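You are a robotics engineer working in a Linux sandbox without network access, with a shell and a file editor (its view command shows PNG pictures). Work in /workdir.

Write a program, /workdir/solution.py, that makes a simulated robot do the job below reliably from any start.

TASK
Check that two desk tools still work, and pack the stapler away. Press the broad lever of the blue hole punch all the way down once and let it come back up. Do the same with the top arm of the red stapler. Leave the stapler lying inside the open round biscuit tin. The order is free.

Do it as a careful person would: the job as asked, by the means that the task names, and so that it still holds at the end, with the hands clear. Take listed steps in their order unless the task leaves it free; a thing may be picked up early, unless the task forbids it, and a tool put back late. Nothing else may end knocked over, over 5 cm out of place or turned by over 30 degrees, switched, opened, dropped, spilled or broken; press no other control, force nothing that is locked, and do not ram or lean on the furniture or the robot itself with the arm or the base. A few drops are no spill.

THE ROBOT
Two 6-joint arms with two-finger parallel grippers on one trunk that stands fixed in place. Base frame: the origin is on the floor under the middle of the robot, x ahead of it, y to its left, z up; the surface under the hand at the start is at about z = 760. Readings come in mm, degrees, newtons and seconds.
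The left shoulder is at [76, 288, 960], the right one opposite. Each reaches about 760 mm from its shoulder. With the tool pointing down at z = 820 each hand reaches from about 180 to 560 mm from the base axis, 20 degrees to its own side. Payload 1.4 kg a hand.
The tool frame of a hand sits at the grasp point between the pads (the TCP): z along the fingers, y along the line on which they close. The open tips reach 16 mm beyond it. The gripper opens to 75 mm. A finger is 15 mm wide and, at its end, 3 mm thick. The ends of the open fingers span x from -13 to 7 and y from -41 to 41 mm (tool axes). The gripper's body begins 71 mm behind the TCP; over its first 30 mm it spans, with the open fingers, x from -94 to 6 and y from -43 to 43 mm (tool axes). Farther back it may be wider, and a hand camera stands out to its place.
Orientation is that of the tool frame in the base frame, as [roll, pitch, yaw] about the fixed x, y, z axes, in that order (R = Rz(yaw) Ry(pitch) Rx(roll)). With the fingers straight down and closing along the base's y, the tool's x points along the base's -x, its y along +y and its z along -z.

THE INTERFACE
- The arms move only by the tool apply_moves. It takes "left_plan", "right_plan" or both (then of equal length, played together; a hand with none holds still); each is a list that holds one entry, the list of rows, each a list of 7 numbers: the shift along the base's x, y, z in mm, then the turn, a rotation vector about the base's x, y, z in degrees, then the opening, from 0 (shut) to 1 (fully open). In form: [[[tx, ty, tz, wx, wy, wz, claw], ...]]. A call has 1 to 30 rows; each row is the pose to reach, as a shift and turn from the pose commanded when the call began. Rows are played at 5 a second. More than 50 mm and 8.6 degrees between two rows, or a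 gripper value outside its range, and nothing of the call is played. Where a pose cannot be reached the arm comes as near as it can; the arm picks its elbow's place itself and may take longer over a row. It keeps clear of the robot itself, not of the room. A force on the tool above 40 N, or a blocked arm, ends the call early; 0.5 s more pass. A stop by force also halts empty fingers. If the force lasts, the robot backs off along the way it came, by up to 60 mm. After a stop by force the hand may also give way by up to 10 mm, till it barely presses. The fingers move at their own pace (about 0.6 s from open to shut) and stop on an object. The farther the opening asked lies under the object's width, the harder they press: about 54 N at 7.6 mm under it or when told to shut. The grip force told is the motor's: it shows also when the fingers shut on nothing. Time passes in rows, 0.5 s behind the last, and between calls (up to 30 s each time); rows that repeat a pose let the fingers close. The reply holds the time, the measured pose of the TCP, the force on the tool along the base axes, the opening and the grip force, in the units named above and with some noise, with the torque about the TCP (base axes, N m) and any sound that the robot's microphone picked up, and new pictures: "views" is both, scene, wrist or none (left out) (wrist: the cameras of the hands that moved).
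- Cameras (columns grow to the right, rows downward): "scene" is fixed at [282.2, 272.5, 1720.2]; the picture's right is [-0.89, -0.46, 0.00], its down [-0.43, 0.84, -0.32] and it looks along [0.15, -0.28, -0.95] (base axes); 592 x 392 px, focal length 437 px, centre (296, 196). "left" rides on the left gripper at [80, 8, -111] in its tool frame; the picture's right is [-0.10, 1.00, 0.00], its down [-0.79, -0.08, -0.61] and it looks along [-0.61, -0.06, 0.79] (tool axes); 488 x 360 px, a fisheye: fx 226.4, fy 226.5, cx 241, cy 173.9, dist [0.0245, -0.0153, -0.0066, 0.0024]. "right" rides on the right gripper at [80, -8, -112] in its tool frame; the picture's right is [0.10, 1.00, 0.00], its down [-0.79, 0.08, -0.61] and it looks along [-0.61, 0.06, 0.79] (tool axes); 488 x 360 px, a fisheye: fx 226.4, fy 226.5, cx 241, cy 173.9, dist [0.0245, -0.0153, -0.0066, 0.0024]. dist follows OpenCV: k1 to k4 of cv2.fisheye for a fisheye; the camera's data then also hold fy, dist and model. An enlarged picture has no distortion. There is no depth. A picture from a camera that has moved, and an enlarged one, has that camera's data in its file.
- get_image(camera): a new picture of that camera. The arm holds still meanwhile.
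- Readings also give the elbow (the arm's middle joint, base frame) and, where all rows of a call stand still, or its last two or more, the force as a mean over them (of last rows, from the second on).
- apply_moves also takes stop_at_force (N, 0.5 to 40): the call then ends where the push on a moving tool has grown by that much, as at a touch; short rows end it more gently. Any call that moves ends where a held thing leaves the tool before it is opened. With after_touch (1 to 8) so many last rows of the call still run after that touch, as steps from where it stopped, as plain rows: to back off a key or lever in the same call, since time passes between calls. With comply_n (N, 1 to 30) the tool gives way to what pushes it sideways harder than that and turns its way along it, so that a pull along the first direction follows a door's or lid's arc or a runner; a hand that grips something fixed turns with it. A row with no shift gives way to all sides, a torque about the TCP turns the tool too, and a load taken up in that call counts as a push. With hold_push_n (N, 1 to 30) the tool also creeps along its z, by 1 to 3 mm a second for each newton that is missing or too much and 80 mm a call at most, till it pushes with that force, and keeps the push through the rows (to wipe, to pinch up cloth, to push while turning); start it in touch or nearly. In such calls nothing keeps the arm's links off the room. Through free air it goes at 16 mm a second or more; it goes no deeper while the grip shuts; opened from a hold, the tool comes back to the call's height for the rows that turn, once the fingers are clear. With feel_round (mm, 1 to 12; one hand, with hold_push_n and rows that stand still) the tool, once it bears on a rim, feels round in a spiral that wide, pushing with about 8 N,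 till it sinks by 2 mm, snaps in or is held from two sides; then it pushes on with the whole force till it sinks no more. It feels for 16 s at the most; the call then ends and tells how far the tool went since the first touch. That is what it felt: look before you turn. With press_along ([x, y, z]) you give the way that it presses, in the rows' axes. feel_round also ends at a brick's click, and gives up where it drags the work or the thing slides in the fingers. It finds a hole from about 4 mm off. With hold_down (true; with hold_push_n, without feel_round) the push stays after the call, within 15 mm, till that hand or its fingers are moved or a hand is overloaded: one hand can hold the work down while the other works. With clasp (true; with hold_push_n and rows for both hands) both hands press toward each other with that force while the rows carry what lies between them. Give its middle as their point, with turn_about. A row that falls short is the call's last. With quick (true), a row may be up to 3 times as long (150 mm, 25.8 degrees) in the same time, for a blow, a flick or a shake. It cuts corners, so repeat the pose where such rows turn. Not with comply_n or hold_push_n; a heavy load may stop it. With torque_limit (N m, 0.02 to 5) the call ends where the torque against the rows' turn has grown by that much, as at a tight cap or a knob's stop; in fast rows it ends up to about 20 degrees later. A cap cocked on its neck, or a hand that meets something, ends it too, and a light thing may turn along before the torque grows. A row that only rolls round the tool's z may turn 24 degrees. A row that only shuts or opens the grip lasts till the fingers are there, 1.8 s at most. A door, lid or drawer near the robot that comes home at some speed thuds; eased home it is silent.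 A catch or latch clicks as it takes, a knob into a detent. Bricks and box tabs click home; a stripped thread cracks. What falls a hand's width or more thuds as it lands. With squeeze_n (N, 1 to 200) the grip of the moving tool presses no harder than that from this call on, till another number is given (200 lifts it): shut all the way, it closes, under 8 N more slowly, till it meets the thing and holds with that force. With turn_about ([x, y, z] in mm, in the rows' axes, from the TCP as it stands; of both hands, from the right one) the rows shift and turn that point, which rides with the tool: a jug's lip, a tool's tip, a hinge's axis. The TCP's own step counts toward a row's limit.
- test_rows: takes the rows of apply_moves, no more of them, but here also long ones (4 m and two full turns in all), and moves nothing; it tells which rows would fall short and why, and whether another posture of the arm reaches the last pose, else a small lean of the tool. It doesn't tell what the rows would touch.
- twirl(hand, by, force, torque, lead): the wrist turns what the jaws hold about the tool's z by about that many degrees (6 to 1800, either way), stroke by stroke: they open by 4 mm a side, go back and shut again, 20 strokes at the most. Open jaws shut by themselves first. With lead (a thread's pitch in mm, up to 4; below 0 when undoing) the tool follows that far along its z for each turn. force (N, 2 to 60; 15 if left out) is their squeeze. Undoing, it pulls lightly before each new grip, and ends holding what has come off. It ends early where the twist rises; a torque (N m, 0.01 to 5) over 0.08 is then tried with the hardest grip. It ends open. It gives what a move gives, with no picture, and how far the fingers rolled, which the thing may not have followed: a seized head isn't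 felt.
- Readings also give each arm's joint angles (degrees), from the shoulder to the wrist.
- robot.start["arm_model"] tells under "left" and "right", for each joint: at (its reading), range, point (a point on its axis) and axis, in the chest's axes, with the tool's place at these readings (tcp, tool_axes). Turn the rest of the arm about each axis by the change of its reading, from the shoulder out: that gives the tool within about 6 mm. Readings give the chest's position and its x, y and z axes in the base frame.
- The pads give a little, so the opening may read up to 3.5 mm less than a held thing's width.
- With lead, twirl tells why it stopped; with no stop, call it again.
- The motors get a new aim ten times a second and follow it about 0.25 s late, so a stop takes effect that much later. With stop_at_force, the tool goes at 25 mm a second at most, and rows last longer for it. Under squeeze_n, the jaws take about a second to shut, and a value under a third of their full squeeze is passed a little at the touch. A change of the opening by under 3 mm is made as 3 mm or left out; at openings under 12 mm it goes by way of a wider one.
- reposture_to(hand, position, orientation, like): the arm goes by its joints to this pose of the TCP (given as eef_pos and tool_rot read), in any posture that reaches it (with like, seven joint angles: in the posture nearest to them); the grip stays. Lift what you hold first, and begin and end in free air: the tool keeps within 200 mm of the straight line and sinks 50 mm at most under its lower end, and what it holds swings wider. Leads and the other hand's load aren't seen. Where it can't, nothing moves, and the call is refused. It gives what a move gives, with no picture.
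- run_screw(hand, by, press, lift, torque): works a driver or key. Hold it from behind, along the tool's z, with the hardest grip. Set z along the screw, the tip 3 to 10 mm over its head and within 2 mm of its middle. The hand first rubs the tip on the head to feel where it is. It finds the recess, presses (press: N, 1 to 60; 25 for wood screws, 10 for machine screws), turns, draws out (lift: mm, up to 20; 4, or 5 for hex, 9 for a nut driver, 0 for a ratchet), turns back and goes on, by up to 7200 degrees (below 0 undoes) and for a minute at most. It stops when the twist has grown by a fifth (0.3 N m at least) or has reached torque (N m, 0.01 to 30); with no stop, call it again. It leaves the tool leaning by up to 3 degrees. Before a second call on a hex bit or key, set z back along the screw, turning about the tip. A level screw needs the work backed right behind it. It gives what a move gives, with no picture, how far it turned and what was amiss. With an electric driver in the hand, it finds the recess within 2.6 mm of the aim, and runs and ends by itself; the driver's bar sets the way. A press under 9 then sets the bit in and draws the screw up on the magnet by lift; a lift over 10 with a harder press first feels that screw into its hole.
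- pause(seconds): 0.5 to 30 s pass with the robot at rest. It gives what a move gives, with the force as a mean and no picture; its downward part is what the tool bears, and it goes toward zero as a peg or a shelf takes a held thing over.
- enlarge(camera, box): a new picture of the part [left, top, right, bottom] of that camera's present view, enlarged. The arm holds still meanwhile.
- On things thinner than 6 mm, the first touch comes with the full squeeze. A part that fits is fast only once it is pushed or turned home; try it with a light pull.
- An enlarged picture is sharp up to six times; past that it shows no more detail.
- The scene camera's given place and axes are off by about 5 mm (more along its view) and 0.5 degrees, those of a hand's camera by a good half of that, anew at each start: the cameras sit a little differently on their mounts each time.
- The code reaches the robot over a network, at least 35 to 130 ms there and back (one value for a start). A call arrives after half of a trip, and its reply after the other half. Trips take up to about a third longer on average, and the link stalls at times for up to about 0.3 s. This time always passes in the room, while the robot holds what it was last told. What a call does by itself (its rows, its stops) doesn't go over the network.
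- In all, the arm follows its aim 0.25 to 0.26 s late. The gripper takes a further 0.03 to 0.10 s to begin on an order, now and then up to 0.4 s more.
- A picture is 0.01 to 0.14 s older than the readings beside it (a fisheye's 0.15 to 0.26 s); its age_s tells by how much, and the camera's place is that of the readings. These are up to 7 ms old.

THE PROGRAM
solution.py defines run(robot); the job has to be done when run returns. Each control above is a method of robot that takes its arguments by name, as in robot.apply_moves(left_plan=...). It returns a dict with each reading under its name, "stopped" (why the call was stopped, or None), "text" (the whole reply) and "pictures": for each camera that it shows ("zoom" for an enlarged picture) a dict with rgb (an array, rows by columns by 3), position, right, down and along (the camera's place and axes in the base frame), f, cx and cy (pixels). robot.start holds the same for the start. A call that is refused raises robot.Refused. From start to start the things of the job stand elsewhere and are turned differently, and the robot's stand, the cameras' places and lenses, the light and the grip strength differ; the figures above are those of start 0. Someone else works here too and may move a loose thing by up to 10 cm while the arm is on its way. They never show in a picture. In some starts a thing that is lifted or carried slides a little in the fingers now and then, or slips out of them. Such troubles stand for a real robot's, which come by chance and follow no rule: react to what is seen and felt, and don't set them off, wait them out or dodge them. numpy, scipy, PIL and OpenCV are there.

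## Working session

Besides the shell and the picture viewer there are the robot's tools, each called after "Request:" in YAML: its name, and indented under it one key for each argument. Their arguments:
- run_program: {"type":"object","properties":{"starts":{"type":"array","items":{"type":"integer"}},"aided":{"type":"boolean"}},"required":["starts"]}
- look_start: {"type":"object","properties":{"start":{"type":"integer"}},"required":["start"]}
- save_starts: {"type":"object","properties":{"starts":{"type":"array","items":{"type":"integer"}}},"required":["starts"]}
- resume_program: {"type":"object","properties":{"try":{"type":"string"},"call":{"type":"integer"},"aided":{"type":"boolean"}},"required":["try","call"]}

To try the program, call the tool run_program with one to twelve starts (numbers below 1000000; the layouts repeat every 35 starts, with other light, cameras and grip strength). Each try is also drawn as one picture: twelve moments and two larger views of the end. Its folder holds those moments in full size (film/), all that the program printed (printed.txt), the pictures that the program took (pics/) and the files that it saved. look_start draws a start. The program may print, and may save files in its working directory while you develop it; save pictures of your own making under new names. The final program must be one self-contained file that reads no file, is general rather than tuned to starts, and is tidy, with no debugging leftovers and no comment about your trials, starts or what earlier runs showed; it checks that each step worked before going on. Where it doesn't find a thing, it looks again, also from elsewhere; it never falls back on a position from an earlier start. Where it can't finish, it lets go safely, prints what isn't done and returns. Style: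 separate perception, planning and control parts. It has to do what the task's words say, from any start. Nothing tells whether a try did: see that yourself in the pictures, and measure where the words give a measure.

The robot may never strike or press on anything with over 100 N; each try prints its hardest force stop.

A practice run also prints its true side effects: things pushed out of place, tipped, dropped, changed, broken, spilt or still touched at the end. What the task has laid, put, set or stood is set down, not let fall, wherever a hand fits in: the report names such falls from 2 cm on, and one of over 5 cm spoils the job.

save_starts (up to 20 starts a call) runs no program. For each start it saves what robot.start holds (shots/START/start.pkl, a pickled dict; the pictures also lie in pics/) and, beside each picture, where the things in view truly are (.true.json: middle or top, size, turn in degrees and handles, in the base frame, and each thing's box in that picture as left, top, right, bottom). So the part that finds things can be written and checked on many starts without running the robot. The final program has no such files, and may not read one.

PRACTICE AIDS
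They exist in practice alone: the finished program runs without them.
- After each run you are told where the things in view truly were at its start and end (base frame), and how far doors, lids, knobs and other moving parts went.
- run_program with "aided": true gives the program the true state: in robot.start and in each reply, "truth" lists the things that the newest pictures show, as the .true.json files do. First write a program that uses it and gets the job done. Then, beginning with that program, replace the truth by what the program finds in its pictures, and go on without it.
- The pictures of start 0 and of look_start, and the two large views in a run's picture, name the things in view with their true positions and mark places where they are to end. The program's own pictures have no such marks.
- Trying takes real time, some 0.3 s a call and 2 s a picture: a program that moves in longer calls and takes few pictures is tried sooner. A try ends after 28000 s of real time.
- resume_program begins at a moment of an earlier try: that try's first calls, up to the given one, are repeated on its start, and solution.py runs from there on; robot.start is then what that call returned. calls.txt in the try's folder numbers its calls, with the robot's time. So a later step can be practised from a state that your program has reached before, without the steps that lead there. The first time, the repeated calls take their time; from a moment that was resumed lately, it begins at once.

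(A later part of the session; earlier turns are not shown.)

View /workdir/runs/038_start10014/film.png

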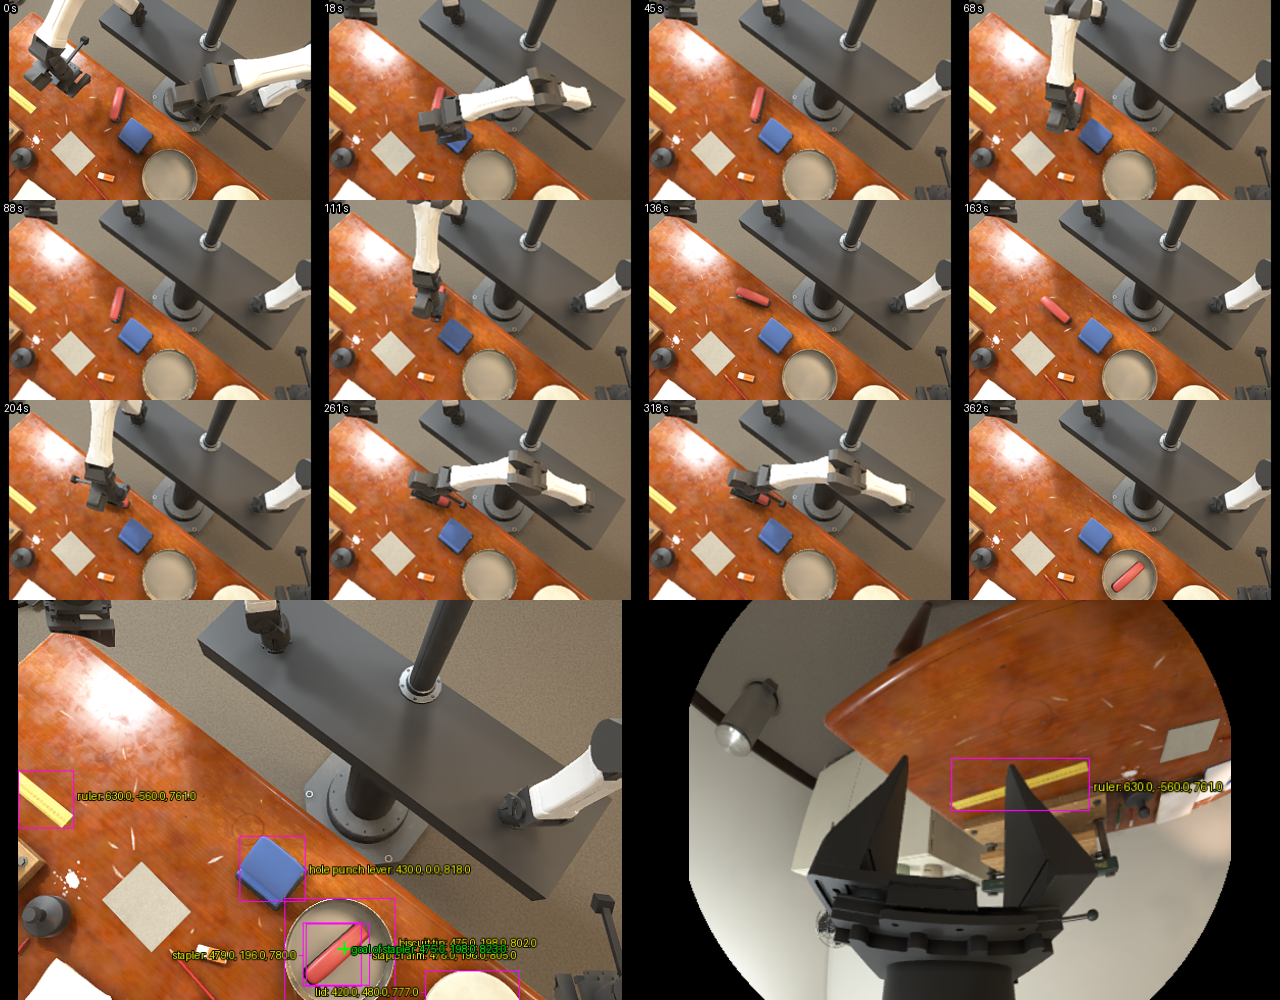

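Request:
run_program:
  starts: [10022,10023,10024,10025,10026,10027,10028,10029,10030,10031,10032,10033]

```text
start 10022: the program ran to its end; ended at 179 s after 138 calls; force stops 0; side effects: none; picture: runs/039_start10022/film.png
truly, at the start (base frame, mm): hole punch lever middle [430.0, -50.0, 818.0], turned to -0.0 degrees (shut 0.0, open 16.0); stapler arm middle [389.0, -247.0, 801.0], turned to -0.0 degrees (shut 0.0, open 9.0); stapler middle [389.0, -246.0, 776.0], turned -91.0 degrees; biscuit tin middle [423.0, 166.0, 802.0], turned 173.0 degrees; lid middle [420.0, 430.0, 777.0], turned -90.0 degrees; hole punch middle [440.0, -50.0, 779.0], turned -90.0 degrees; glue pot middle [655.0, 335.0, 783.0], turned -90.0 degrees; grey board middle [645.0, -205.0, 761.0], turned -4.0 degrees; bone folder middle [654.0, 152.0, 763.0], turned -78.0 degrees; sponge middle [665.0, 480.0, 775.0]; eraser middle [630.0, -40.0, 766.0], turned -65.0 degrees; iron weight middle [778.0, -338.0, 799.0], turned -90.0 degrees; foil sheet middle [774.0, 315.0, 761.0], its own corners [[726.0, 390.0, 761.0], [723.0, 241.0, 760.0], [823.0, 239.0, 760.0], [825.0, 389.0, 761.0]], 100% lying open; ruler middle [630.0, -610.0, 761.0], turned -88.0 degrees; pencil middle [685.0, -25.0, 764.0], turned -96.0 degrees; cotton rag middle [646.0, 624.0, 770.0], its own corners [[684.0, 668.0, 761.0], [737.0, 605.0, 761.0], [581.0, 543.0, 761.0], [607.0, 651.0, 765.0]], 64% lying open
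truly, at the end (base frame, mm): hole punch lever middle [430.0, -50.0, 818.0], turned to -0.0 degrees (shut 0.0, open 16.0); stapler arm middle [424.0, 174.0, 805.0], turned to -0.0 degrees (shut 0.0, open 9.0); stapler middle [423.0, 173.0, 780.0], turned 51.0 degrees; biscuit tin middle [423.0, 166.0, 802.0], turned 173.0 degrees; lid middle [420.0, 430.0, 777.0], turned -90.0 degrees; ruler middle [630.0, -610.0, 761.0], turned -88.0 degrees; sponge middle [665.0, 480.0, 775.0]; cotton rag middle [646.0, 624.0, 770.0], its own corners [[684.0, 668.0, 761.0], [737.0, 605.0, 761.0], [581.0, 543.0, 761.0], [607.0, 651.0, 765.0]], 64% lying open; glue pot middle [655.0, 335.0, 783.0], turned -90.0 degrees
truly, parts that move: hole punch lever turns from 0 (shut) to 16 (open) degrees: -0 at the start, -0 to 16 on the way, -0 at the end; stapler arm turns from 0 (shut) to 9 (open) degrees: -0 at the start, -0 to 9 on the way, -0 at the end
Setback: the stapler is not where it was.
Done.

start 10023: the program ran to its end; ended at 213 s after 162 calls; force stops 0; side effects: none; picture: runs/039_start10023/film.png
truly, at the start (base frame, mm): hole punch lever middle [480.0, -100.0, 818.0], turned to -0.0 degrees (shut 0.0, open 16.0); stapler arm middle [443.0, -307.0, 801.0], turned to -0.0 degrees (shut 0.0, open 9.0); stapler middle [442.0, -306.0, 776.0], turned -32.0 degrees; biscuit tin middle [543.0, 102.0, 802.0], turned -82.0 degrees; lid middle [470.0, 380.0, 777.0], turned -90.0 degrees; hole punch middle [490.0, -100.0, 779.0], turned -90.0 degrees
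truly, at the end (base frame, mm): hole punch lever middle [480.0, -100.0, 818.0], turned to -0.0 degrees (shut 0.0, open 16.0); stapler arm middle [546.0, 103.0, 805.0], turned to -0.0 degrees (shut 0.0, open 9.0); stapler middle [548.0, 102.0, 780.0], turned 160.0 degrees; biscuit tin middle [543.0, 102.0, 802.0], turned -82.0 degrees; lid middle [470.0, 380.0, 777.0], turned -90.0 degrees
truly, parts that move: hole punch lever turns from 0 (shut) to 16 (open) degrees: -0 at the start, -0 to 16 on the way, -0 at the end; stapler arm turns from 0 (shut) to 9 (open) degrees: -0 at the start, -0 to 9 on the way, -0 at the end; front board turns from 90 (shut) to 0 (open) degrees: 0 at the start, 0 to 0 on the way, 0 at the end; cover spine turns from 90 (shut) to 0 (open) degrees: -0 at the start, -0 to -0 on the way, -0 at the end
Done.

start 10024: the program ran to its end; ended at 153 s after 121 calls; force stops 0; side effects: none; picture: runs/039_start10024/film.png
truly, at the start (base frame, mm): hole punch lever middle [480.0, -100.0, 818.0], turned to -0.0 degrees (shut 0.0, open 16.0); stapler arm middle [517.0, -268.0, 801.0], turned to -0.0 degrees (shut 0.0, open 9.0); stapler middle [517.0, -269.0, 776.0], turned 95.0 degrees; biscuit tin middle [430.0, 98.0, 802.0], turned 3.0 degrees; lid middle [470.0, 380.0, 777.0], turned -90.0 degrees; hole punch middle [490.0, -100.0, 779.0], turned -90.0 degrees
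truly, at the end (base frame, mm): hole punch lever middle [480.0, -100.0, 818.0], turned to -0.0 degrees (shut 0.0, open 16.0); stapler arm middle [428.0, 102.0, 805.0], turned to -0.0 degrees (shut 0.0, open 9.0); stapler middle [427.0, 101.0, 780.0], turned 50.0 degrees; biscuit tin middle [430.0, 98.0, 802.0], turned 3.0 degrees; lid middle [470.0, 380.0, 777.0], turned -90.0 degrees
truly, parts that move: hole punch lever turns from 0 (shut) to 16 (open) degrees: -0 at the start, -0 to 16 on the way, -0 at the end; stapler arm turns from 0 (shut) to 9 (open) degrees: -0 at the start, -0 to 9 on the way, -0 at the end
Done.

start 10025: the program ran to its end; ended at 275 s after 206 calls; force stops 0; side effects: none; picture: runs/039_start10025/film.png
truly, at the start (base frame, mm): hole punch lever middle [530.0, -50.0, 818.0], turned to -0.0 degrees (shut 0.0, open 16.0); stapler arm middle [541.0, -200.0, 801.0], turned to -0.0 degrees (shut 0.0, open 9.0); stapler middle [540.0, -201.0, 776.0], turned 32.0 degrees; biscuit tin middle [521.0, 162.0, 802.0], turned -167.0 degrees; lid middle [520.0, 430.0, 777.0], turned -90.0 degrees; hole punch middle [540.0, -50.0, 779.0], turned -90.0 degrees
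truly, at the end (base frame, mm): hole punch lever middle [530.0, -50.0, 818.0], turned to -0.0 degrees (shut 0.0, open 16.0); stapler arm middle [524.0, 167.0, 805.0], turned to -0.0 degrees (shut 0.0, open 9.0); stapler middle [523.0, 166.0, 780.0], turned 41.0 degrees; biscuit tin middle [521.0, 162.0, 802.0], turned -167.0 degrees; lid middle [520.0, 430.0, 777.0], turned -90.0 degrees
truly, parts that move: hole punch lever turns from 0 (shut) to 16 (open) degrees: -0 at the start, -0 to 16 on the way, -0 at the end; stapler arm turns from 0 (shut) to 9 (open) degrees: -0 at the start, -0 to 9 on the way, -0 at the end
Setback: the stapler does not sit well in the fingers.
Setback: the stapler does not sit well in the fingers.
Done.

start 10026: the program ran to its end; ended at 220 s after 161 calls; force stops 0; side effects: none; picture: runs/039_start10026/film.png
truly, at the start (base frame, mm): hole punch lever middle [480.0, -50.0, 818.0], turned to -0.0 degrees (shut 0.0, open 16.0); stapler arm middle [494.0, -245.0, 801.0], turned to -0.0 degrees (shut 0.0, open 9.0); stapler middle [494.0, -244.0, 776.0], turned -74.0 degrees; biscuit tin middle [454.0, 203.0, 802.0], turned -82.0 degrees; lid middle [470.0, 430.0, 777.0], turned -90.0 degrees; hole punch middle [490.0, -50.0, 779.0], turned -90.0 degrees
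truly, at the end (base frame, mm): hole punch lever middle [480.0, -50.0, 818.0], turned to -0.0 degrees (shut 0.0, open 16.0); stapler arm middle [455.0, 205.0, 805.0], turned to -0.0 degrees (shut 0.0, open 9.0); stapler middle [457.0, 205.0, 780.0], turned 169.0 degrees; biscuit tin middle [454.0, 203.0, 802.0], turned -82.0 degrees; lid middle [470.0, 430.0, 777.0], turned -90.0 degrees
truly, parts that move: hole punch lever turns from 0 (shut) to 16 (open) degrees: -0 at the start, -0 to 16 on the way, -0 at the end; stapler arm turns from 0 (shut) to 9 (open) degrees: -0 at the start, -0 to 9 on the way, -0 at the end
Done.

start 10027: the program ran to its end; ended at 233 s after 174 calls; force stops 0; side effects: none; picture: runs/039_start10027/film.png
truly, at the start (base frame, mm): hole punch lever middle [480.0, -50.0, 818.0], turned to -0.0 degrees (shut 0.0, open 16.0); stapler arm middle [588.0, -207.0, 801.0], turned to -0.0 degrees (shut 0.0, open 9.0); stapler middle [588.0, -206.0, 776.0], turned -102.0 degrees; biscuit tin middle [496.0, 189.0, 802.0], turned 80.0 degrees; lid middle [470.0, 430.0, 777.0], turned -90.0 degrees; hole punch middle [490.0, -50.0, 779.0], turned -90.0 degrees; glue pot middle [705.0, 335.0, 783.0], turned -90.0 degrees; grey board middle [695.0, -205.0, 761.0], turned -4.0 degrees; bone folder middle [704.0, 152.0, 763.0], turned -78.0 degrees; sponge middle [715.0, 480.0, 775.0]; eraser middle [680.0, -40.0, 766.0], turned -65.0 degrees; ruler middle [680.0, -610.0, 761.0], turned -88.0 degrees; iron weight middle [828.0, -338.0, 799.0], turned -90.0 degrees; foil sheet middle [824.0, 315.0, 761.0], its own corners [[776.0, 390.0, 761.0], [773.0, 241.0, 760.0], [873.0, 239.0, 760.0], [875.0, 389.0,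 761.0]], 100% lying open
truly, at the end (base frame, mm): hole punch lever middle [480.0, -50.0, 818.0], turned to -0.0 degrees (shut 0.0, open 16.0); stapler arm middle [510.0, 185.0, 805.0], turned to -0.0 degrees (shut 0.0, open 9.0); stapler middle [508.0, 186.0, 780.0], turned -11.0 degrees; biscuit tin middle [496.0, 189.0, 802.0], turned 80.0 degrees; lid middle [470.0, 430.0, 777.0], turned -90.0 degrees
truly, parts that move: hole punch lever turns from 0 (shut) to 16 (open) degrees: -0 at the start, -0 to 16 on the way, -0 at the end; stapler arm turns from 0 (shut) to 9 (open) degrees: -0 at the start, -0 to 9 on the way, -0 at the end; fifth signature turns from 0 (shut) to 175 (open) degrees: -0 at the start, -0 to -0 on the way, -0 at the end; third signature turns from 0 (shut) to 175 (open) degrees: -0 at the start, -0 to -0 on the way, -0 at the end; fourth signature turns from 0 (shut) to 175 (open) degrees: -0 at the start, -0 to -0 on the way, -0 at the end; second signature turns from 0 (shut) to 175 (open) degrees: -0 at the start, -0 to -0 on the way, -0 at the end; front board turns from 90 (shut) to 0 (open) degrees: 0 at the start, 0 to 0 on the way, 0 at the end
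Setback: the stapler is not where it was.
Done.

start 10028: the program ran to its end; ended at 268 s after 206 calls; force stops 0; side effects: none; picture: runs/039_start10028/film.png
truly, at the start (base frame, mm): hole punch lever middle [480.0, -100.0, 818.0], turned to -0.0 degrees (shut 0.0, open 16.0); stapler arm middle [523.0, -305.0, 801.0], turned to -0.0 degrees (shut 0.0, open 9.0); stapler middle [523.0, -304.0, 776.0], turned -86.0 degrees; biscuit tin middle [474.0, 123.0, 802.0], turned -161.0 degrees; lid middle [470.0, 380.0, 777.0], turned -90.0 degrees; hole punch middle [490.0, -100.0, 779.0], turned -90.0 degrees; grey board middle [695.0, -255.0, 761.0], turned -4.0 degrees; glue pot middle [705.0, 285.0, 783.0], turned -90.0 degrees; sponge middle [715.0, 430.0, 775.0]; eraser middle [680.0, -90.0, 766.0], turned -65.0 degrees; bone folder middle [704.0, 102.0, 763.0], turned -78.0 degrees; cotton rag middle [696.0, 574.0, 770.0], its own corners [[734.0, 618.0, 761.0], [787.0, 555.0, 761.0], [631.0, 493.0, 761.0], [657.0, 601.0, 765.0]], 64% lying open; pencil middle [735.0, -75.0, 764.0], turned -96.0 degrees; foil sheet middle [824.0, 265.0, 761.0], its own corners [[776.0, 340.0, 761.0], [773.0, 191.0, 760.0], [873.0, 189.0, 760.0], [875.0, 339.0, 761.0]], 100% lying open
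truly, at the end (base frame, mm): hole punch lever middle [480.0, -100.0, 818.0], turned to -0.0 degrees (shut 0.0, open 16.0); stapler arm middle [482.0, 127.0, 805.0], turned to -0.0 degrees (shut 0.0, open 9.0); stapler middle [481.0, 126.0, 780.0], turned 50.0 degrees; biscuit tin middle [474.0, 123.0, 802.0], turned -161.0 degrees; lid middle [470.0, 380.0, 777.0], turned -90.0 degrees
truly, parts that move: hole punch lever turns from 0 (shut) to 16 (open) degrees: -0 at the start, -0 to 16 on the way, -0 at the end; stapler arm turns from 0 (shut) to 9 (open) degrees: -0 at the start, -0 to 9 on the way, -0 at the end; fifth signature turns from 0 (shut) to 175 (open) degrees: -0 at the start, -0 to -0 on the way, -0 at the end; third signature turns from 0 (shut) to 175 (open) degrees: -0 at the start, -0 to -0 on the way, -0 at the end; fourth signature turns from 0 (shut) to 175 (open) degrees: -0 at the start, -0 to -0 on the way, -0 at the end; second signature turns from 0 (shut) to 175 (open) degrees: -0 at the start, -0 to -0 on the way, -0 at the end
Setback: the stapler is not where it was.
Setback: stopped in row 7 (right hand): the held thing left the tool; the commanded pose is now the measured one.
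Setback: stopped in row 8 (right hand): the held thing left the tool; the commanded pose is now the measured one.
Done.

start 10029: the program ran to its end; ended at 238 s after 177 calls; force stops 0; side effects: none; picture: runs/039_start10029/film.png
truly, at the start (base frame, mm): hole punch lever middle [480.0, 0.0, 818.0], turned to -0.0 degrees (shut 0.0, open 16.0); stapler arm middle [415.0, -195.0, 801.0], turned to -0.0 degrees (shut 0.0, open 9.0); stapler middle [415.0, -194.0, 776.0], turned -87.0 degrees; biscuit tin middle [464.0, 249.0, 802.0], turned -9.0 degrees; lid middle [470.0, 480.0, 777.0], turned -90.0 degrees; hole punch middle [490.0, 0.0, 779.0], turned -90.0 degrees; glue pot middle [705.0, 385.0, 783.0], turned -90.0 degrees; bone folder middle [704.0, 202.0, 763.0], turned -78.0 degrees; grey board middle [695.0, -155.0, 761.0], turned -4.0 degrees; ruler middle [680.0, -560.0, 761.0], turned -88.0 degrees; sponge middle [715.0, 530.0, 775.0]; eraser middle [680.0, 10.0, 766.0], turned -65.0 degrees; iron weight middle [828.0, -288.0, 799.0], turned -90.0 degrees; pencil middle [735.0, 25.0, 764.0], turned -96.0 degrees; foil sheet middle [824.0, 365.0, 761.0], its own corners [[776.0, 440.0, 761.0], [773.0, 291.0, 760.0], [873.0, 289.0, 760.0], [875.0, 439.0, 761.0]], 100% lying open
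truly, at the end (base frame, mm): hole punch lever middle [480.0, 0.0, 818.0], turned to -0.0 degrees (shut 0.0, open 16.0); stapler arm middle [472.0, 249.0, 805.0], turned to -0.0 degrees (shut 0.0, open 9.0); stapler middle [471.0, 249.0, 780.0], turned -11.0 degrees; biscuit tin middle [464.0, 249.0, 802.0], turned -9.0 degrees; lid middle [470.0, 480.0, 777.0], turned -90.0 degrees; ruler middle [680.0, -560.0, 761.0], turned -88.0 degrees
truly, parts that move: hole punch lever turns from 0 (shut) to 16 (open) degrees: -0 at the start, -0 to 16 on the way, -0 at the end; stapler arm turns from 0 (shut) to 9 (open) degrees: -0 at the start, -0 to 9 on the way, -0 at the end
Setback: the stapler has slid down in the fingers.
Setback: the stapler is not where it was.
Done.

start 10030: the program ran to its end; ended at 211 s after 157 calls; force stops 0; side effects: none; picture: runs/039_start10030/film.png
truly, at the start (base frame, mm): hole punch lever middle [530.0, -50.0, 818.0], turned to -0.0 degrees (shut 0.0, open 16.0); stapler arm middle [472.0, -349.0, 801.0], turned to -0.0 degrees (shut 0.0, open 9.0); stapler middle [472.0, -350.0, 776.0], turned 93.0 degrees; biscuit tin middle [504.0, 185.0, 802.0], turned -24.0 degrees; lid middle [520.0, 430.0, 777.0], turned -90.0 degrees; hole punch middle [540.0, -50.0, 779.0], turned -90.0 degrees
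truly, at the end (base frame, mm): hole punch lever middle [530.0, -50.0, 818.0], turned to -0.0 degrees (shut 0.0, open 16.0); stapler arm middle [510.0, 186.0, 805.0], turned to -0.0 degrees (shut 0.0, open 9.0); stapler middle [508.0, 186.0, 780.0], turned -10.0 degrees; biscuit tin middle [504.0, 185.0, 802.0], turned -24.0 degrees; lid middle [520.0, 430.0, 777.0], turned -90.0 degrees
truly, parts that move: hole punch lever turns from 0 (shut) to 16 (open) degrees: -0 at the start, -0 to 16 on the way, -0 at the end; stapler arm turns from 0 (shut) to 9 (open) degrees: -0 at the start, -0 to 9 on the way, -0 at the end
Done.

start 10031: the program ran to its end; ended at 247 s after 180 calls; force stops 0; side effects: none; picture: runs/039_start10031/film.png
truly, at the start (base frame, mm): hole punch lever middle [530.0, -100.0, 818.0], turned to -0.0 degrees (shut 0.0, open 16.0); stapler arm middle [567.0, -325.0, 801.0], turned to -0.0 degrees (shut 0.0, open 9.0); stapler middle [568.0, -325.0, 776.0], turned -178.0 degrees; biscuit tin middle [578.0, 122.0, 802.0], turned -81.0 degrees; lid middle [520.0, 380.0, 777.0], turned -90.0 degrees; hole punch middle [540.0, -100.0, 779.0], turned -90.0 degrees; glue pot middle [755.0, 285.0, 783.0], turned -90.0 degrees; grey board middle [745.0, -255.0, 761.0], turned -4.0 degrees; sponge middle [765.0, 430.0, 775.0]; eraser middle [730.0, -90.0, 766.0], turned -65.0 degrees; bone folder middle [754.0, 102.0, 763.0], turned -78.0 degrees
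truly, at the end (base frame, mm): hole punch lever middle [530.0, -100.0, 818.0], turned to -0.0 degrees (shut 0.0, open 16.0); stapler arm middle [584.0, 119.0, 805.0], turned to -0.0 degrees (shut 0.0, open 9.0); stapler middle [582.0, 119.0, 780.0], turned -21.0 degrees; biscuit tin middle [578.0, 122.0, 802.0], turned -81.0 degrees; lid middle [520.0, 380.0, 777.0], turned -90.0 degrees
truly, parts that move: hole punch lever turns from 0 (shut) to 16 (open) degrees: -0 at the start, -0 to 16 on the way, -0 at the end; stapler arm turns from 0 (shut) to 9 (open) degrees: -0 at the start, -0 to 9 on the way, -0 at the end; fifth signature turns from 0 (shut) to 175 (open) degrees: -0 at the start, -0 to -0 on the way, -0 at the end; third signature turns from 0 (shut) to 175 (open) degrees: -0 at the start, -0 to -0 on the way, -0 at the end; fourth signature turns from 0 (shut) to 175 (open) degrees: -0 at the start, -0 to -0 on the way, -0 at the end; second signature turns from 0 (shut) to 175 (open) degrees: -0 at the start, -0 to -0 on the way, -0 at the end; front board turns from 90 (shut) to 0 (open) degrees: 0 at the start, 0 to 0 on the way, 0 at the end
Setback: the stapler is not where it was.
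Done.

start 10032: the program ran to its end; ended at 153 s after 121 calls; force stops 0; side effects: none; picture: runs/039_start10032/film.png
truly, at the start (base frame, mm): hole punch lever middle [430.0, -100.0, 818.0], turned to -0.0 degrees (shut 0.0, open 16.0); stapler arm middle [497.0, -285.0, 801.0], turned to -0.0 degrees (shut 0.0, open 9.0); stapler middle [497.0, -286.0, 776.0], turned 86.0 degrees; biscuit tin middle [409.0, 92.0, 802.0], turned -105.0 degrees; lid middle [420.0, 380.0, 777.0], turned -90.0 degrees; hole punch middle [440.0, -100.0, 779.0], turned -90.0 degrees; glue pot middle [655.0, 285.0, 783.0], turned -90.0 degrees; grey board middle [645.0, -255.0, 761.0], turned -4.0 degrees; sponge middle [665.0, 430.0, 775.0]; eraser middle [630.0, -90.0, 766.0], turned -65.0 degrees; bone folder middle [654.0, 102.0, 763.0], turned -78.0 degrees; pencil middle [685.0, -75.0, 764.0], turned -96.0 degrees; cotton rag middle [646.0, 574.0, 770.0], its own corners [[684.0, 618.0, 761.0], [737.0, 555.0, 761.0], [581.0, 493.0, 761.0], [607.0, 601.0, 765.0]], 64% lying open; foil sheet middle [774.0, 265.0, 761.0], its own corners [[726.0, 340.0, 761.0], [723.0, 191.0, 760.0], [823.0, 189.0, 760.0], [825.0, 339.0, 761.0]], 100% lying open; iron weight middle [778.0, -388.0, 799.0], turned -90.0 degrees; ruler middle [630.0, -660.0, 761.0], turned -88.0 degrees
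truly, at the end (base frame, mm): hole punch lever middle [430.0, -100.0, 818.0], turned to -0.0 degrees (shut 0.0, open 16.0); stapler arm middle [412.0, 92.0, 805.0], turned to -0.0 degrees (shut 0.0, open 9.0); stapler middle [412.0, 90.0, 780.0], turned 51.0 degrees; biscuit tin middle [409.0, 92.0, 802.0], turned -106.0 degrees; lid middle [420.0, 380.0, 777.0], turned -90.0 degrees; cotton rag middle [646.0, 574.0, 770.0], its own corners [[684.0, 618.0, 761.0], [737.0, 555.0, 761.0], [581.0, 493.0, 761.0], [607.0, 601.0, 765.0]], 64% lying open; ruler middle [630.0, -660.0, 761.0], turned -88.0 degrees
truly, parts that move: hole punch lever turns from 0 (shut) to 16 (open) degrees: -0 at the start, -0 to 16 on the way, -0 at the end; stapler arm turns from 0 (shut) to 9 (open) degrees: -0 at the start, -0 to 9 on the way, -0 at the end; fifth signature turns from 0 (shut) to 175 (open) degrees: -0 at the start, -0 to -0 on the way, -0 at the end; third signature turns from 0 (shut) to 175 (open) degrees: -0 at the start, -0 to -0 on the way, -0 at the end; fourth signature turns from 0 (shut) to 175 (open) degrees: -0 at the start, -0 to -0 on the way, -0 at the end
Done.

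start 10033: the program ran to its end; ended at 208 s after 160 calls; force stops 0; side effects: none; picture: runs/039_start10033/film.png
truly, at the start (base frame, mm): hole punch lever middle [480.0, 0.0, 818.0], turned to -0.0 degrees (shut 0.0, open 16.0); stapler arm middle [511.0, -275.0, 801.0], turned to -0.0 degrees (shut 0.0, open 9.0); stapler middle [510.0, -274.0, 776.0], turned -52.0 degrees; biscuit tin middle [467.0, 224.0, 802.0], turned -128.0 degrees; lid middle [470.0, 480.0, 777.0], turned -90.0 degrees; hole punch middle [490.0, 0.0, 779.0], turned -90.0 degrees; glue pot middle [705.0, 385.0, 783.0], turned -90.0 degrees; bone folder middle [704.0, 202.0, 763.0], turned -78.0 degrees; grey board middle [695.0, -155.0, 761.0], turned -4.0 degrees; ruler middle [680.0, -560.0, 761.0], turned -88.0 degrees; sponge middle [715.0, 530.0, 775.0]; eraser middle [680.0, 10.0, 766.0], turned -65.0 degrees; iron weight middle [828.0, -288.0, 799.0], turned -90.0 degrees
truly, at the end (base frame, mm): hole punch lever middle [480.0, 0.0, 818.0], turned to -0.0 degrees (shut 0.0, open 16.0); stapler arm middle [475.0, 224.0, 805.0], turned to -0.0 degrees (shut 0.0, open 9.0); stapler middle [473.0, 224.0, 780.0], turned -10.0 degrees; biscuit tin middle [467.0, 224.0, 802.0], turned -128.0 degrees; lid middle [470.0, 480.0, 777.0], turned -90.0 degrees; ruler middle [680.0, -560.0, 761.0], turned -88.0 degrees
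truly, parts that move: hole punch lever turns from 0 (shut) to 16 (open) degrees: -0 at the start, -0 to 16 on the way, -0 at the end; stapler arm turns from 0 (shut) to 9 (open) degrees: -0 at the start, -0 to 9 on the way, -0 at the end
Done.
```

View /workdir/runs/039_start10025/film.png

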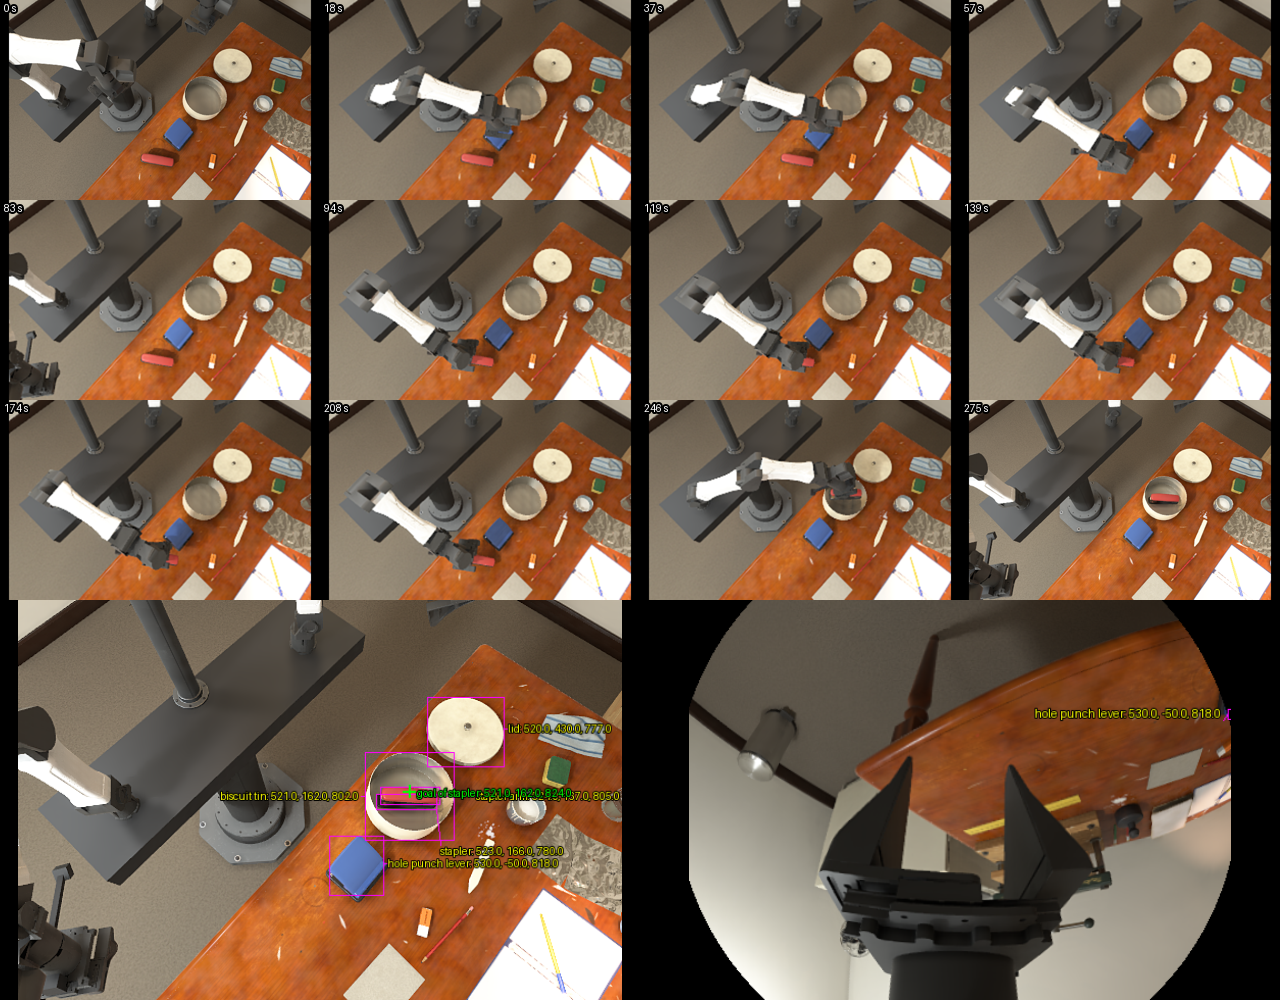

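View /workdir/runs/039_start10028/film.png

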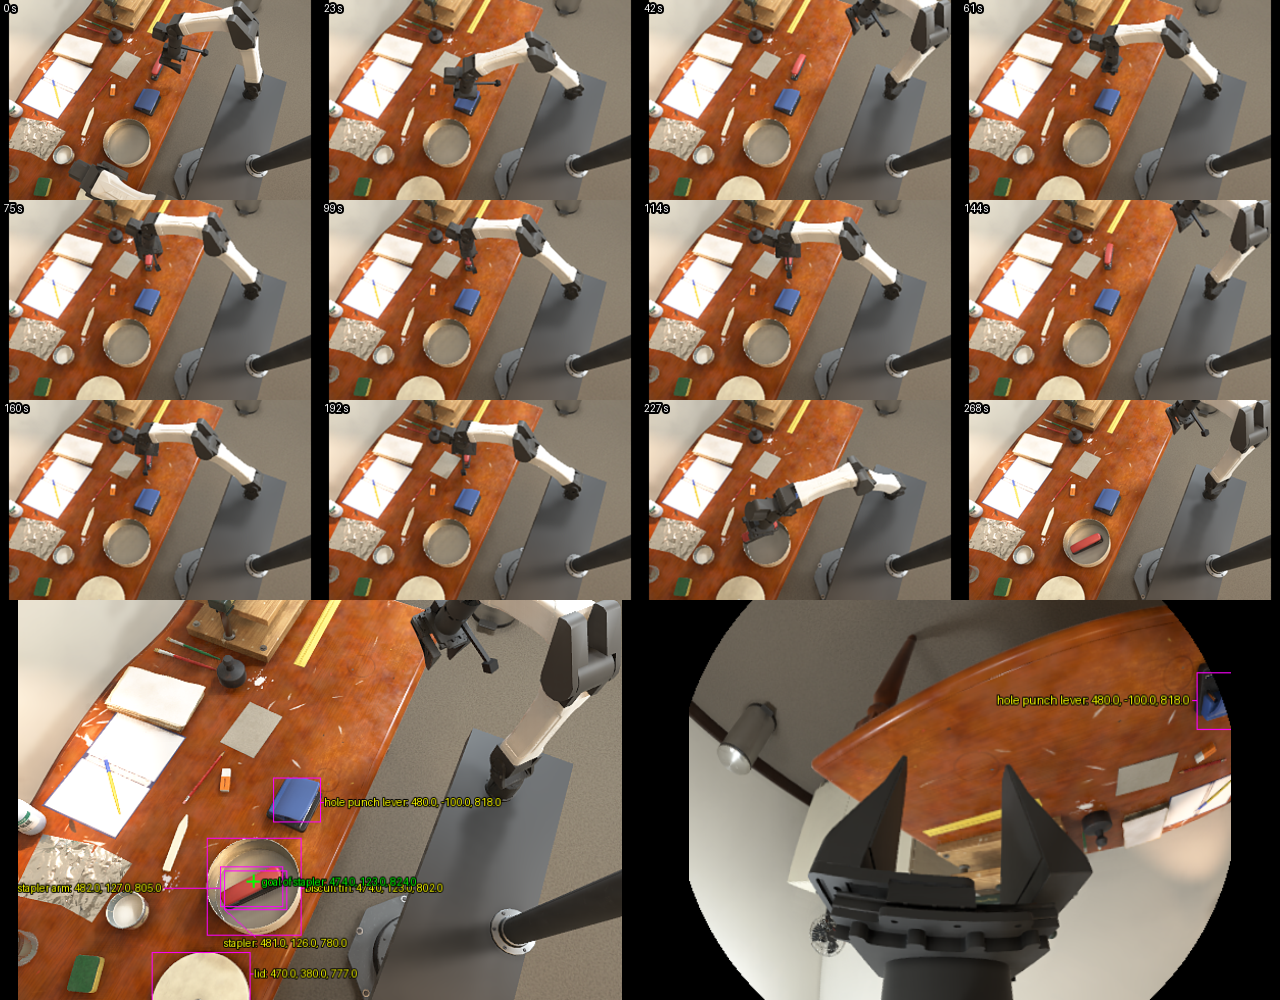

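```bash
cd /workdir && ls runs/039_start10025/pics | grep png | tr '\n' ' '; echo; awk '{printf "%s:%s:%s  ", $1,$2,substr($4,1,3)}' runs/039_start10025/calls.txt; echo; cat dev/mont.py; cat dev/lib.py
```

```text
000_left.png 000_right.png 000_scene.png 004_scene.png 005_zoom.png 006_zoom.png 011_right.png 015_right.png 023_right.png 037_right.png 039_scene.png 040_zoom.png 041_zoom.png 046_right.png 050_right.png 057_right.png 070_right.png 073_scene.png 074_zoom.png 075_zoom.png 080_right.png 084_right.png 092_right.png 097_right.png 101_right.png 112_scene.png 113_zoom.png 114_zoom.png 119_right.png 123_right.png 128_right.png 132_right.png 137_right.png 141_right.png 145_right.png 152_right.png 172_scene.png 173_zoom.png 174_zoom.png 178_right.png 183_right.png 187_right.png 190_right.png 195_right.png 199_right.png 202_right.png 209_right.png 212_right.png 215_right.png 220_right.png 237_scene.png 238_zoom.png 239_zoom.png 
1:2.4:app  2:5.6:app  3:5.7:get  4:5.8:enl  5:6.2:enl  6:8.2:app  7:12.0:app  8:13.1:pau  9:13.2:get  10:14.6:app  11:15.8:app  12:16.9:pau  13:17.0:get  14:18.2:app  15:20.1:app  16:21.4:app  17:22.7:app  18:23.8:pau  19:23.8:get  20:25.3:app  21:26.7:app  22:28.3:app  23:29.9:app  24:31.5:app  25:33.1:app  26:36.9:app  27:38.5:app  28:41.1:app  29:42.2:pau  30:42.3:get  31:46.4:app  32:46.5:get  33:46.6:enl  34:47.1:enl  35:49.2:app  36:52.4:app  37:53.5:pau  38:53.6:get  39:55.0:app  40:56.2:app  41:57.3:pau  42:57.4:get  43:58.6:app  44:60.6:app  45:62.0:app  46:63.1:pau  47:63.2:get  48:64.7:app  49:65.9:app  50:67.3:app  51:68.8:app  52:70.5:app  53:71.8:app  54:74.8:app  55:76.4:app  56:78.2:app  57:79.3:pau  58:79.4:get  59:82.7:app  60:82.8:get  61:82.9:enl  62:83.3:enl  63:86.2:app  64:89.4:app  65:90.5:pau  66:90.6:get  67:92.0:app  68:93.3:app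  69:94.4:pau  70:94.5:get  71:95.7:app  72:96.9:app  73:98.1:app  74:99.9:app  75:101.0:pau  76:101.3:get  77:103.2:app  78:104.4:app  79:105.5:pau  80:105.6:get  81:106.9:app  82:108.7:app  83:109.7:pau  84:109.8:get  85:111.3:app  86:112.9:app  87:114.3:app  88:115.7:app  89:116.9:app  90:119.1:app  91:120.7:app  92:123.8:app  93:123.9:get  94:124.1:enl  95:124.5:enl  96:127.4:app  97:130.6:app  98:131.7:pau  99:131.8:get  100:133.3:app  101:134.5:app  102:135.6:pau  103:135.7:get  104:136.9:app  105:138.7:app  106:139.8:pau  107:139.9:get  108:141.7:app  109:142.9:app  110:144.0:pau  111:144.1:get  112:145.4:app  113:147.2:app  114:148.3:pau  115:148.4:get  116:150.4:app  117:151.6:app  118:152.7:pau  119:152.8:get  120:155.0:app  121:156.1:pau  122:156.2:get  123:160.7:app  124:161.9:app  125:163.1:app  126:164.3:app  127:165.3:pau  128:165.4:get  129:167.6:pau  130:168.8:app  131:173.8:app  132:177.3:app  133:178.5:app  134:179.7:app  135:181.1:app  136:182.2:app  137:183.4:app  138:185.0:app  139:186.4:app  140:188.6:app  141:189.8:app  142:191.8:app  143:193.6:app  144:196.9:app  145:196.9:get  146:197.1:enl  147:197.5:enl  148:200.6:app  149:203.8:app  150:204.9:pau  151:205.0:get  152:206.4:app  153:207.6:app  154:208.7:pau  155:208.8:get  156:210.1:app  157:211.8:app  158:212.9:pau  159:213.0:get  160:214.9:app  161:216.0:pau  162:216.1:get  163:217.5:app  164:219.3:app  165:220.4:pau  166:220.5:get  167:222.5:app  168:223.7:app  169:224.8:pau  170:224.9:get  171:227.1:app  172:228.2:pau  173:228.3:get  174:232.8:app  175:233.9:app  176:235.1:app  177:236.3:app  178:237.4:pau  179:237.5:get  180:239.4:app  181:240.5:pau  182:240.6:get  183:242.5:app  184:243.6:pau  185:243.7:get  186:246.2:app  187:247.6:app  188:248.7:pau  189:248.8:get  190:250.6:app  191:251.8:app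  192:253.0:app  193:254.9:app  194:256.7:app  195:258.7:app  196:260.6:app  197:262.7:app  198:264.1:app  199:265.3:app  200:266.5:app  201:268.5:app  202:273.5:app  203:274.5:app  204:274.6:get  205:274.7:enl  206:275.1:enl  
import sys, cv2, numpy as np
def mont(files, cols, out, scale=1.0):
    ims=[cv2.imread(f) if isinstance(f,str) else f for f in files]
    h=max(i.shape[0] for i in ims); w=max(i.shape[1] for i in ims)
    rows=(len(ims)+cols-1)//cols
    M=np.zeros((rows*h,cols*w,3),np.uint8)
    for k,i in enumerate(ims):
        M[k//cols*h:k//cols*h+i.shape[0],k%cols*w:k%cols*w+i.shape[1]]=i
    if scale!=1: M=cv2.resize(M,None,fx=scale,fy=scale,interpolation=cv2.INTER_AREA if scale<1 else cv2.INTER_CUBIC)
    cv2.imwrite(out,M)
if __name__=='__main__':
    mont(sys.argv[4:],int(sys.argv[2]),sys.argv[1],float(sys.argv[3]))
import sys,pickle,glob; sys.path.insert(0,'/workdir'); sys.path.insert(0,'/workdir/dev')
from solution import *
import solution as S
from mont import mont
np.set_printoptions(precision=1,suppress=True,linewidth=200)
_C={}
def log(r):
    r=r.replace('/','_start')
    if r not in _C:
        _C.clear(); _C[r]=pickle.load(open(f'/workdir/runs/{r}/log.pkl','rb'))
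    return _C[r]
def hand_view(e):
    h=e['args']['camera']; o=e['o']; v=View(o['pictures'][h]); T=make_pose(o[h+'_eef_pos'],euler('xyz',*o[h+'_tool_rot']))
    v.hide(finger_parts(o[h+'_opening']),T); return v,T
def draw(v,*masks):
    im=(v.rgb[...,::-1]*255).astype(np.uint8).copy()
    for m,c in zip(masks,[(0,255,0),(255,255,0),(0,255,255),(255,0,255)]):
        if m is not None: cv2.drawContours(im,cv2.findContours(m.astype(np.uint8),1,1)[0],-1,c)
    return im
```

```bash
cd /workdir/runs/039_start10025/pics && python3 /workdir/dev/mont.py /workdir/dev/m1.png 3 1 101_right.png 137_right.png 141_right.png 145_right.png 152_right.png 195_right.png 209_right.png 212_right.png 220_right.png; cat 101_right.json
```

```text
{"position": [427.2, -274.1, 836.0], "right": [-0.5802, 0.8118, -0.0657], "down": [0.206, 0.2244, 0.9525], "along": [0.7879, 0.5391, -0.2973], "f": 226.4, "cx": 241.0, "cy": 173.9, "fy": 226.5, "dist": [0.0245, -0.0153, -0.0066, 0.0024], "model": "fisheye", "age_s": 0.211}
```

View /workdir/dev/m1.png

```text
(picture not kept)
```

Request:
save_starts:
  starts: [10025]

```text
shots/10025: start.pkl, pics/000_scene.true.json, pics/000_right.true.json, pics/000_left.true.json
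```

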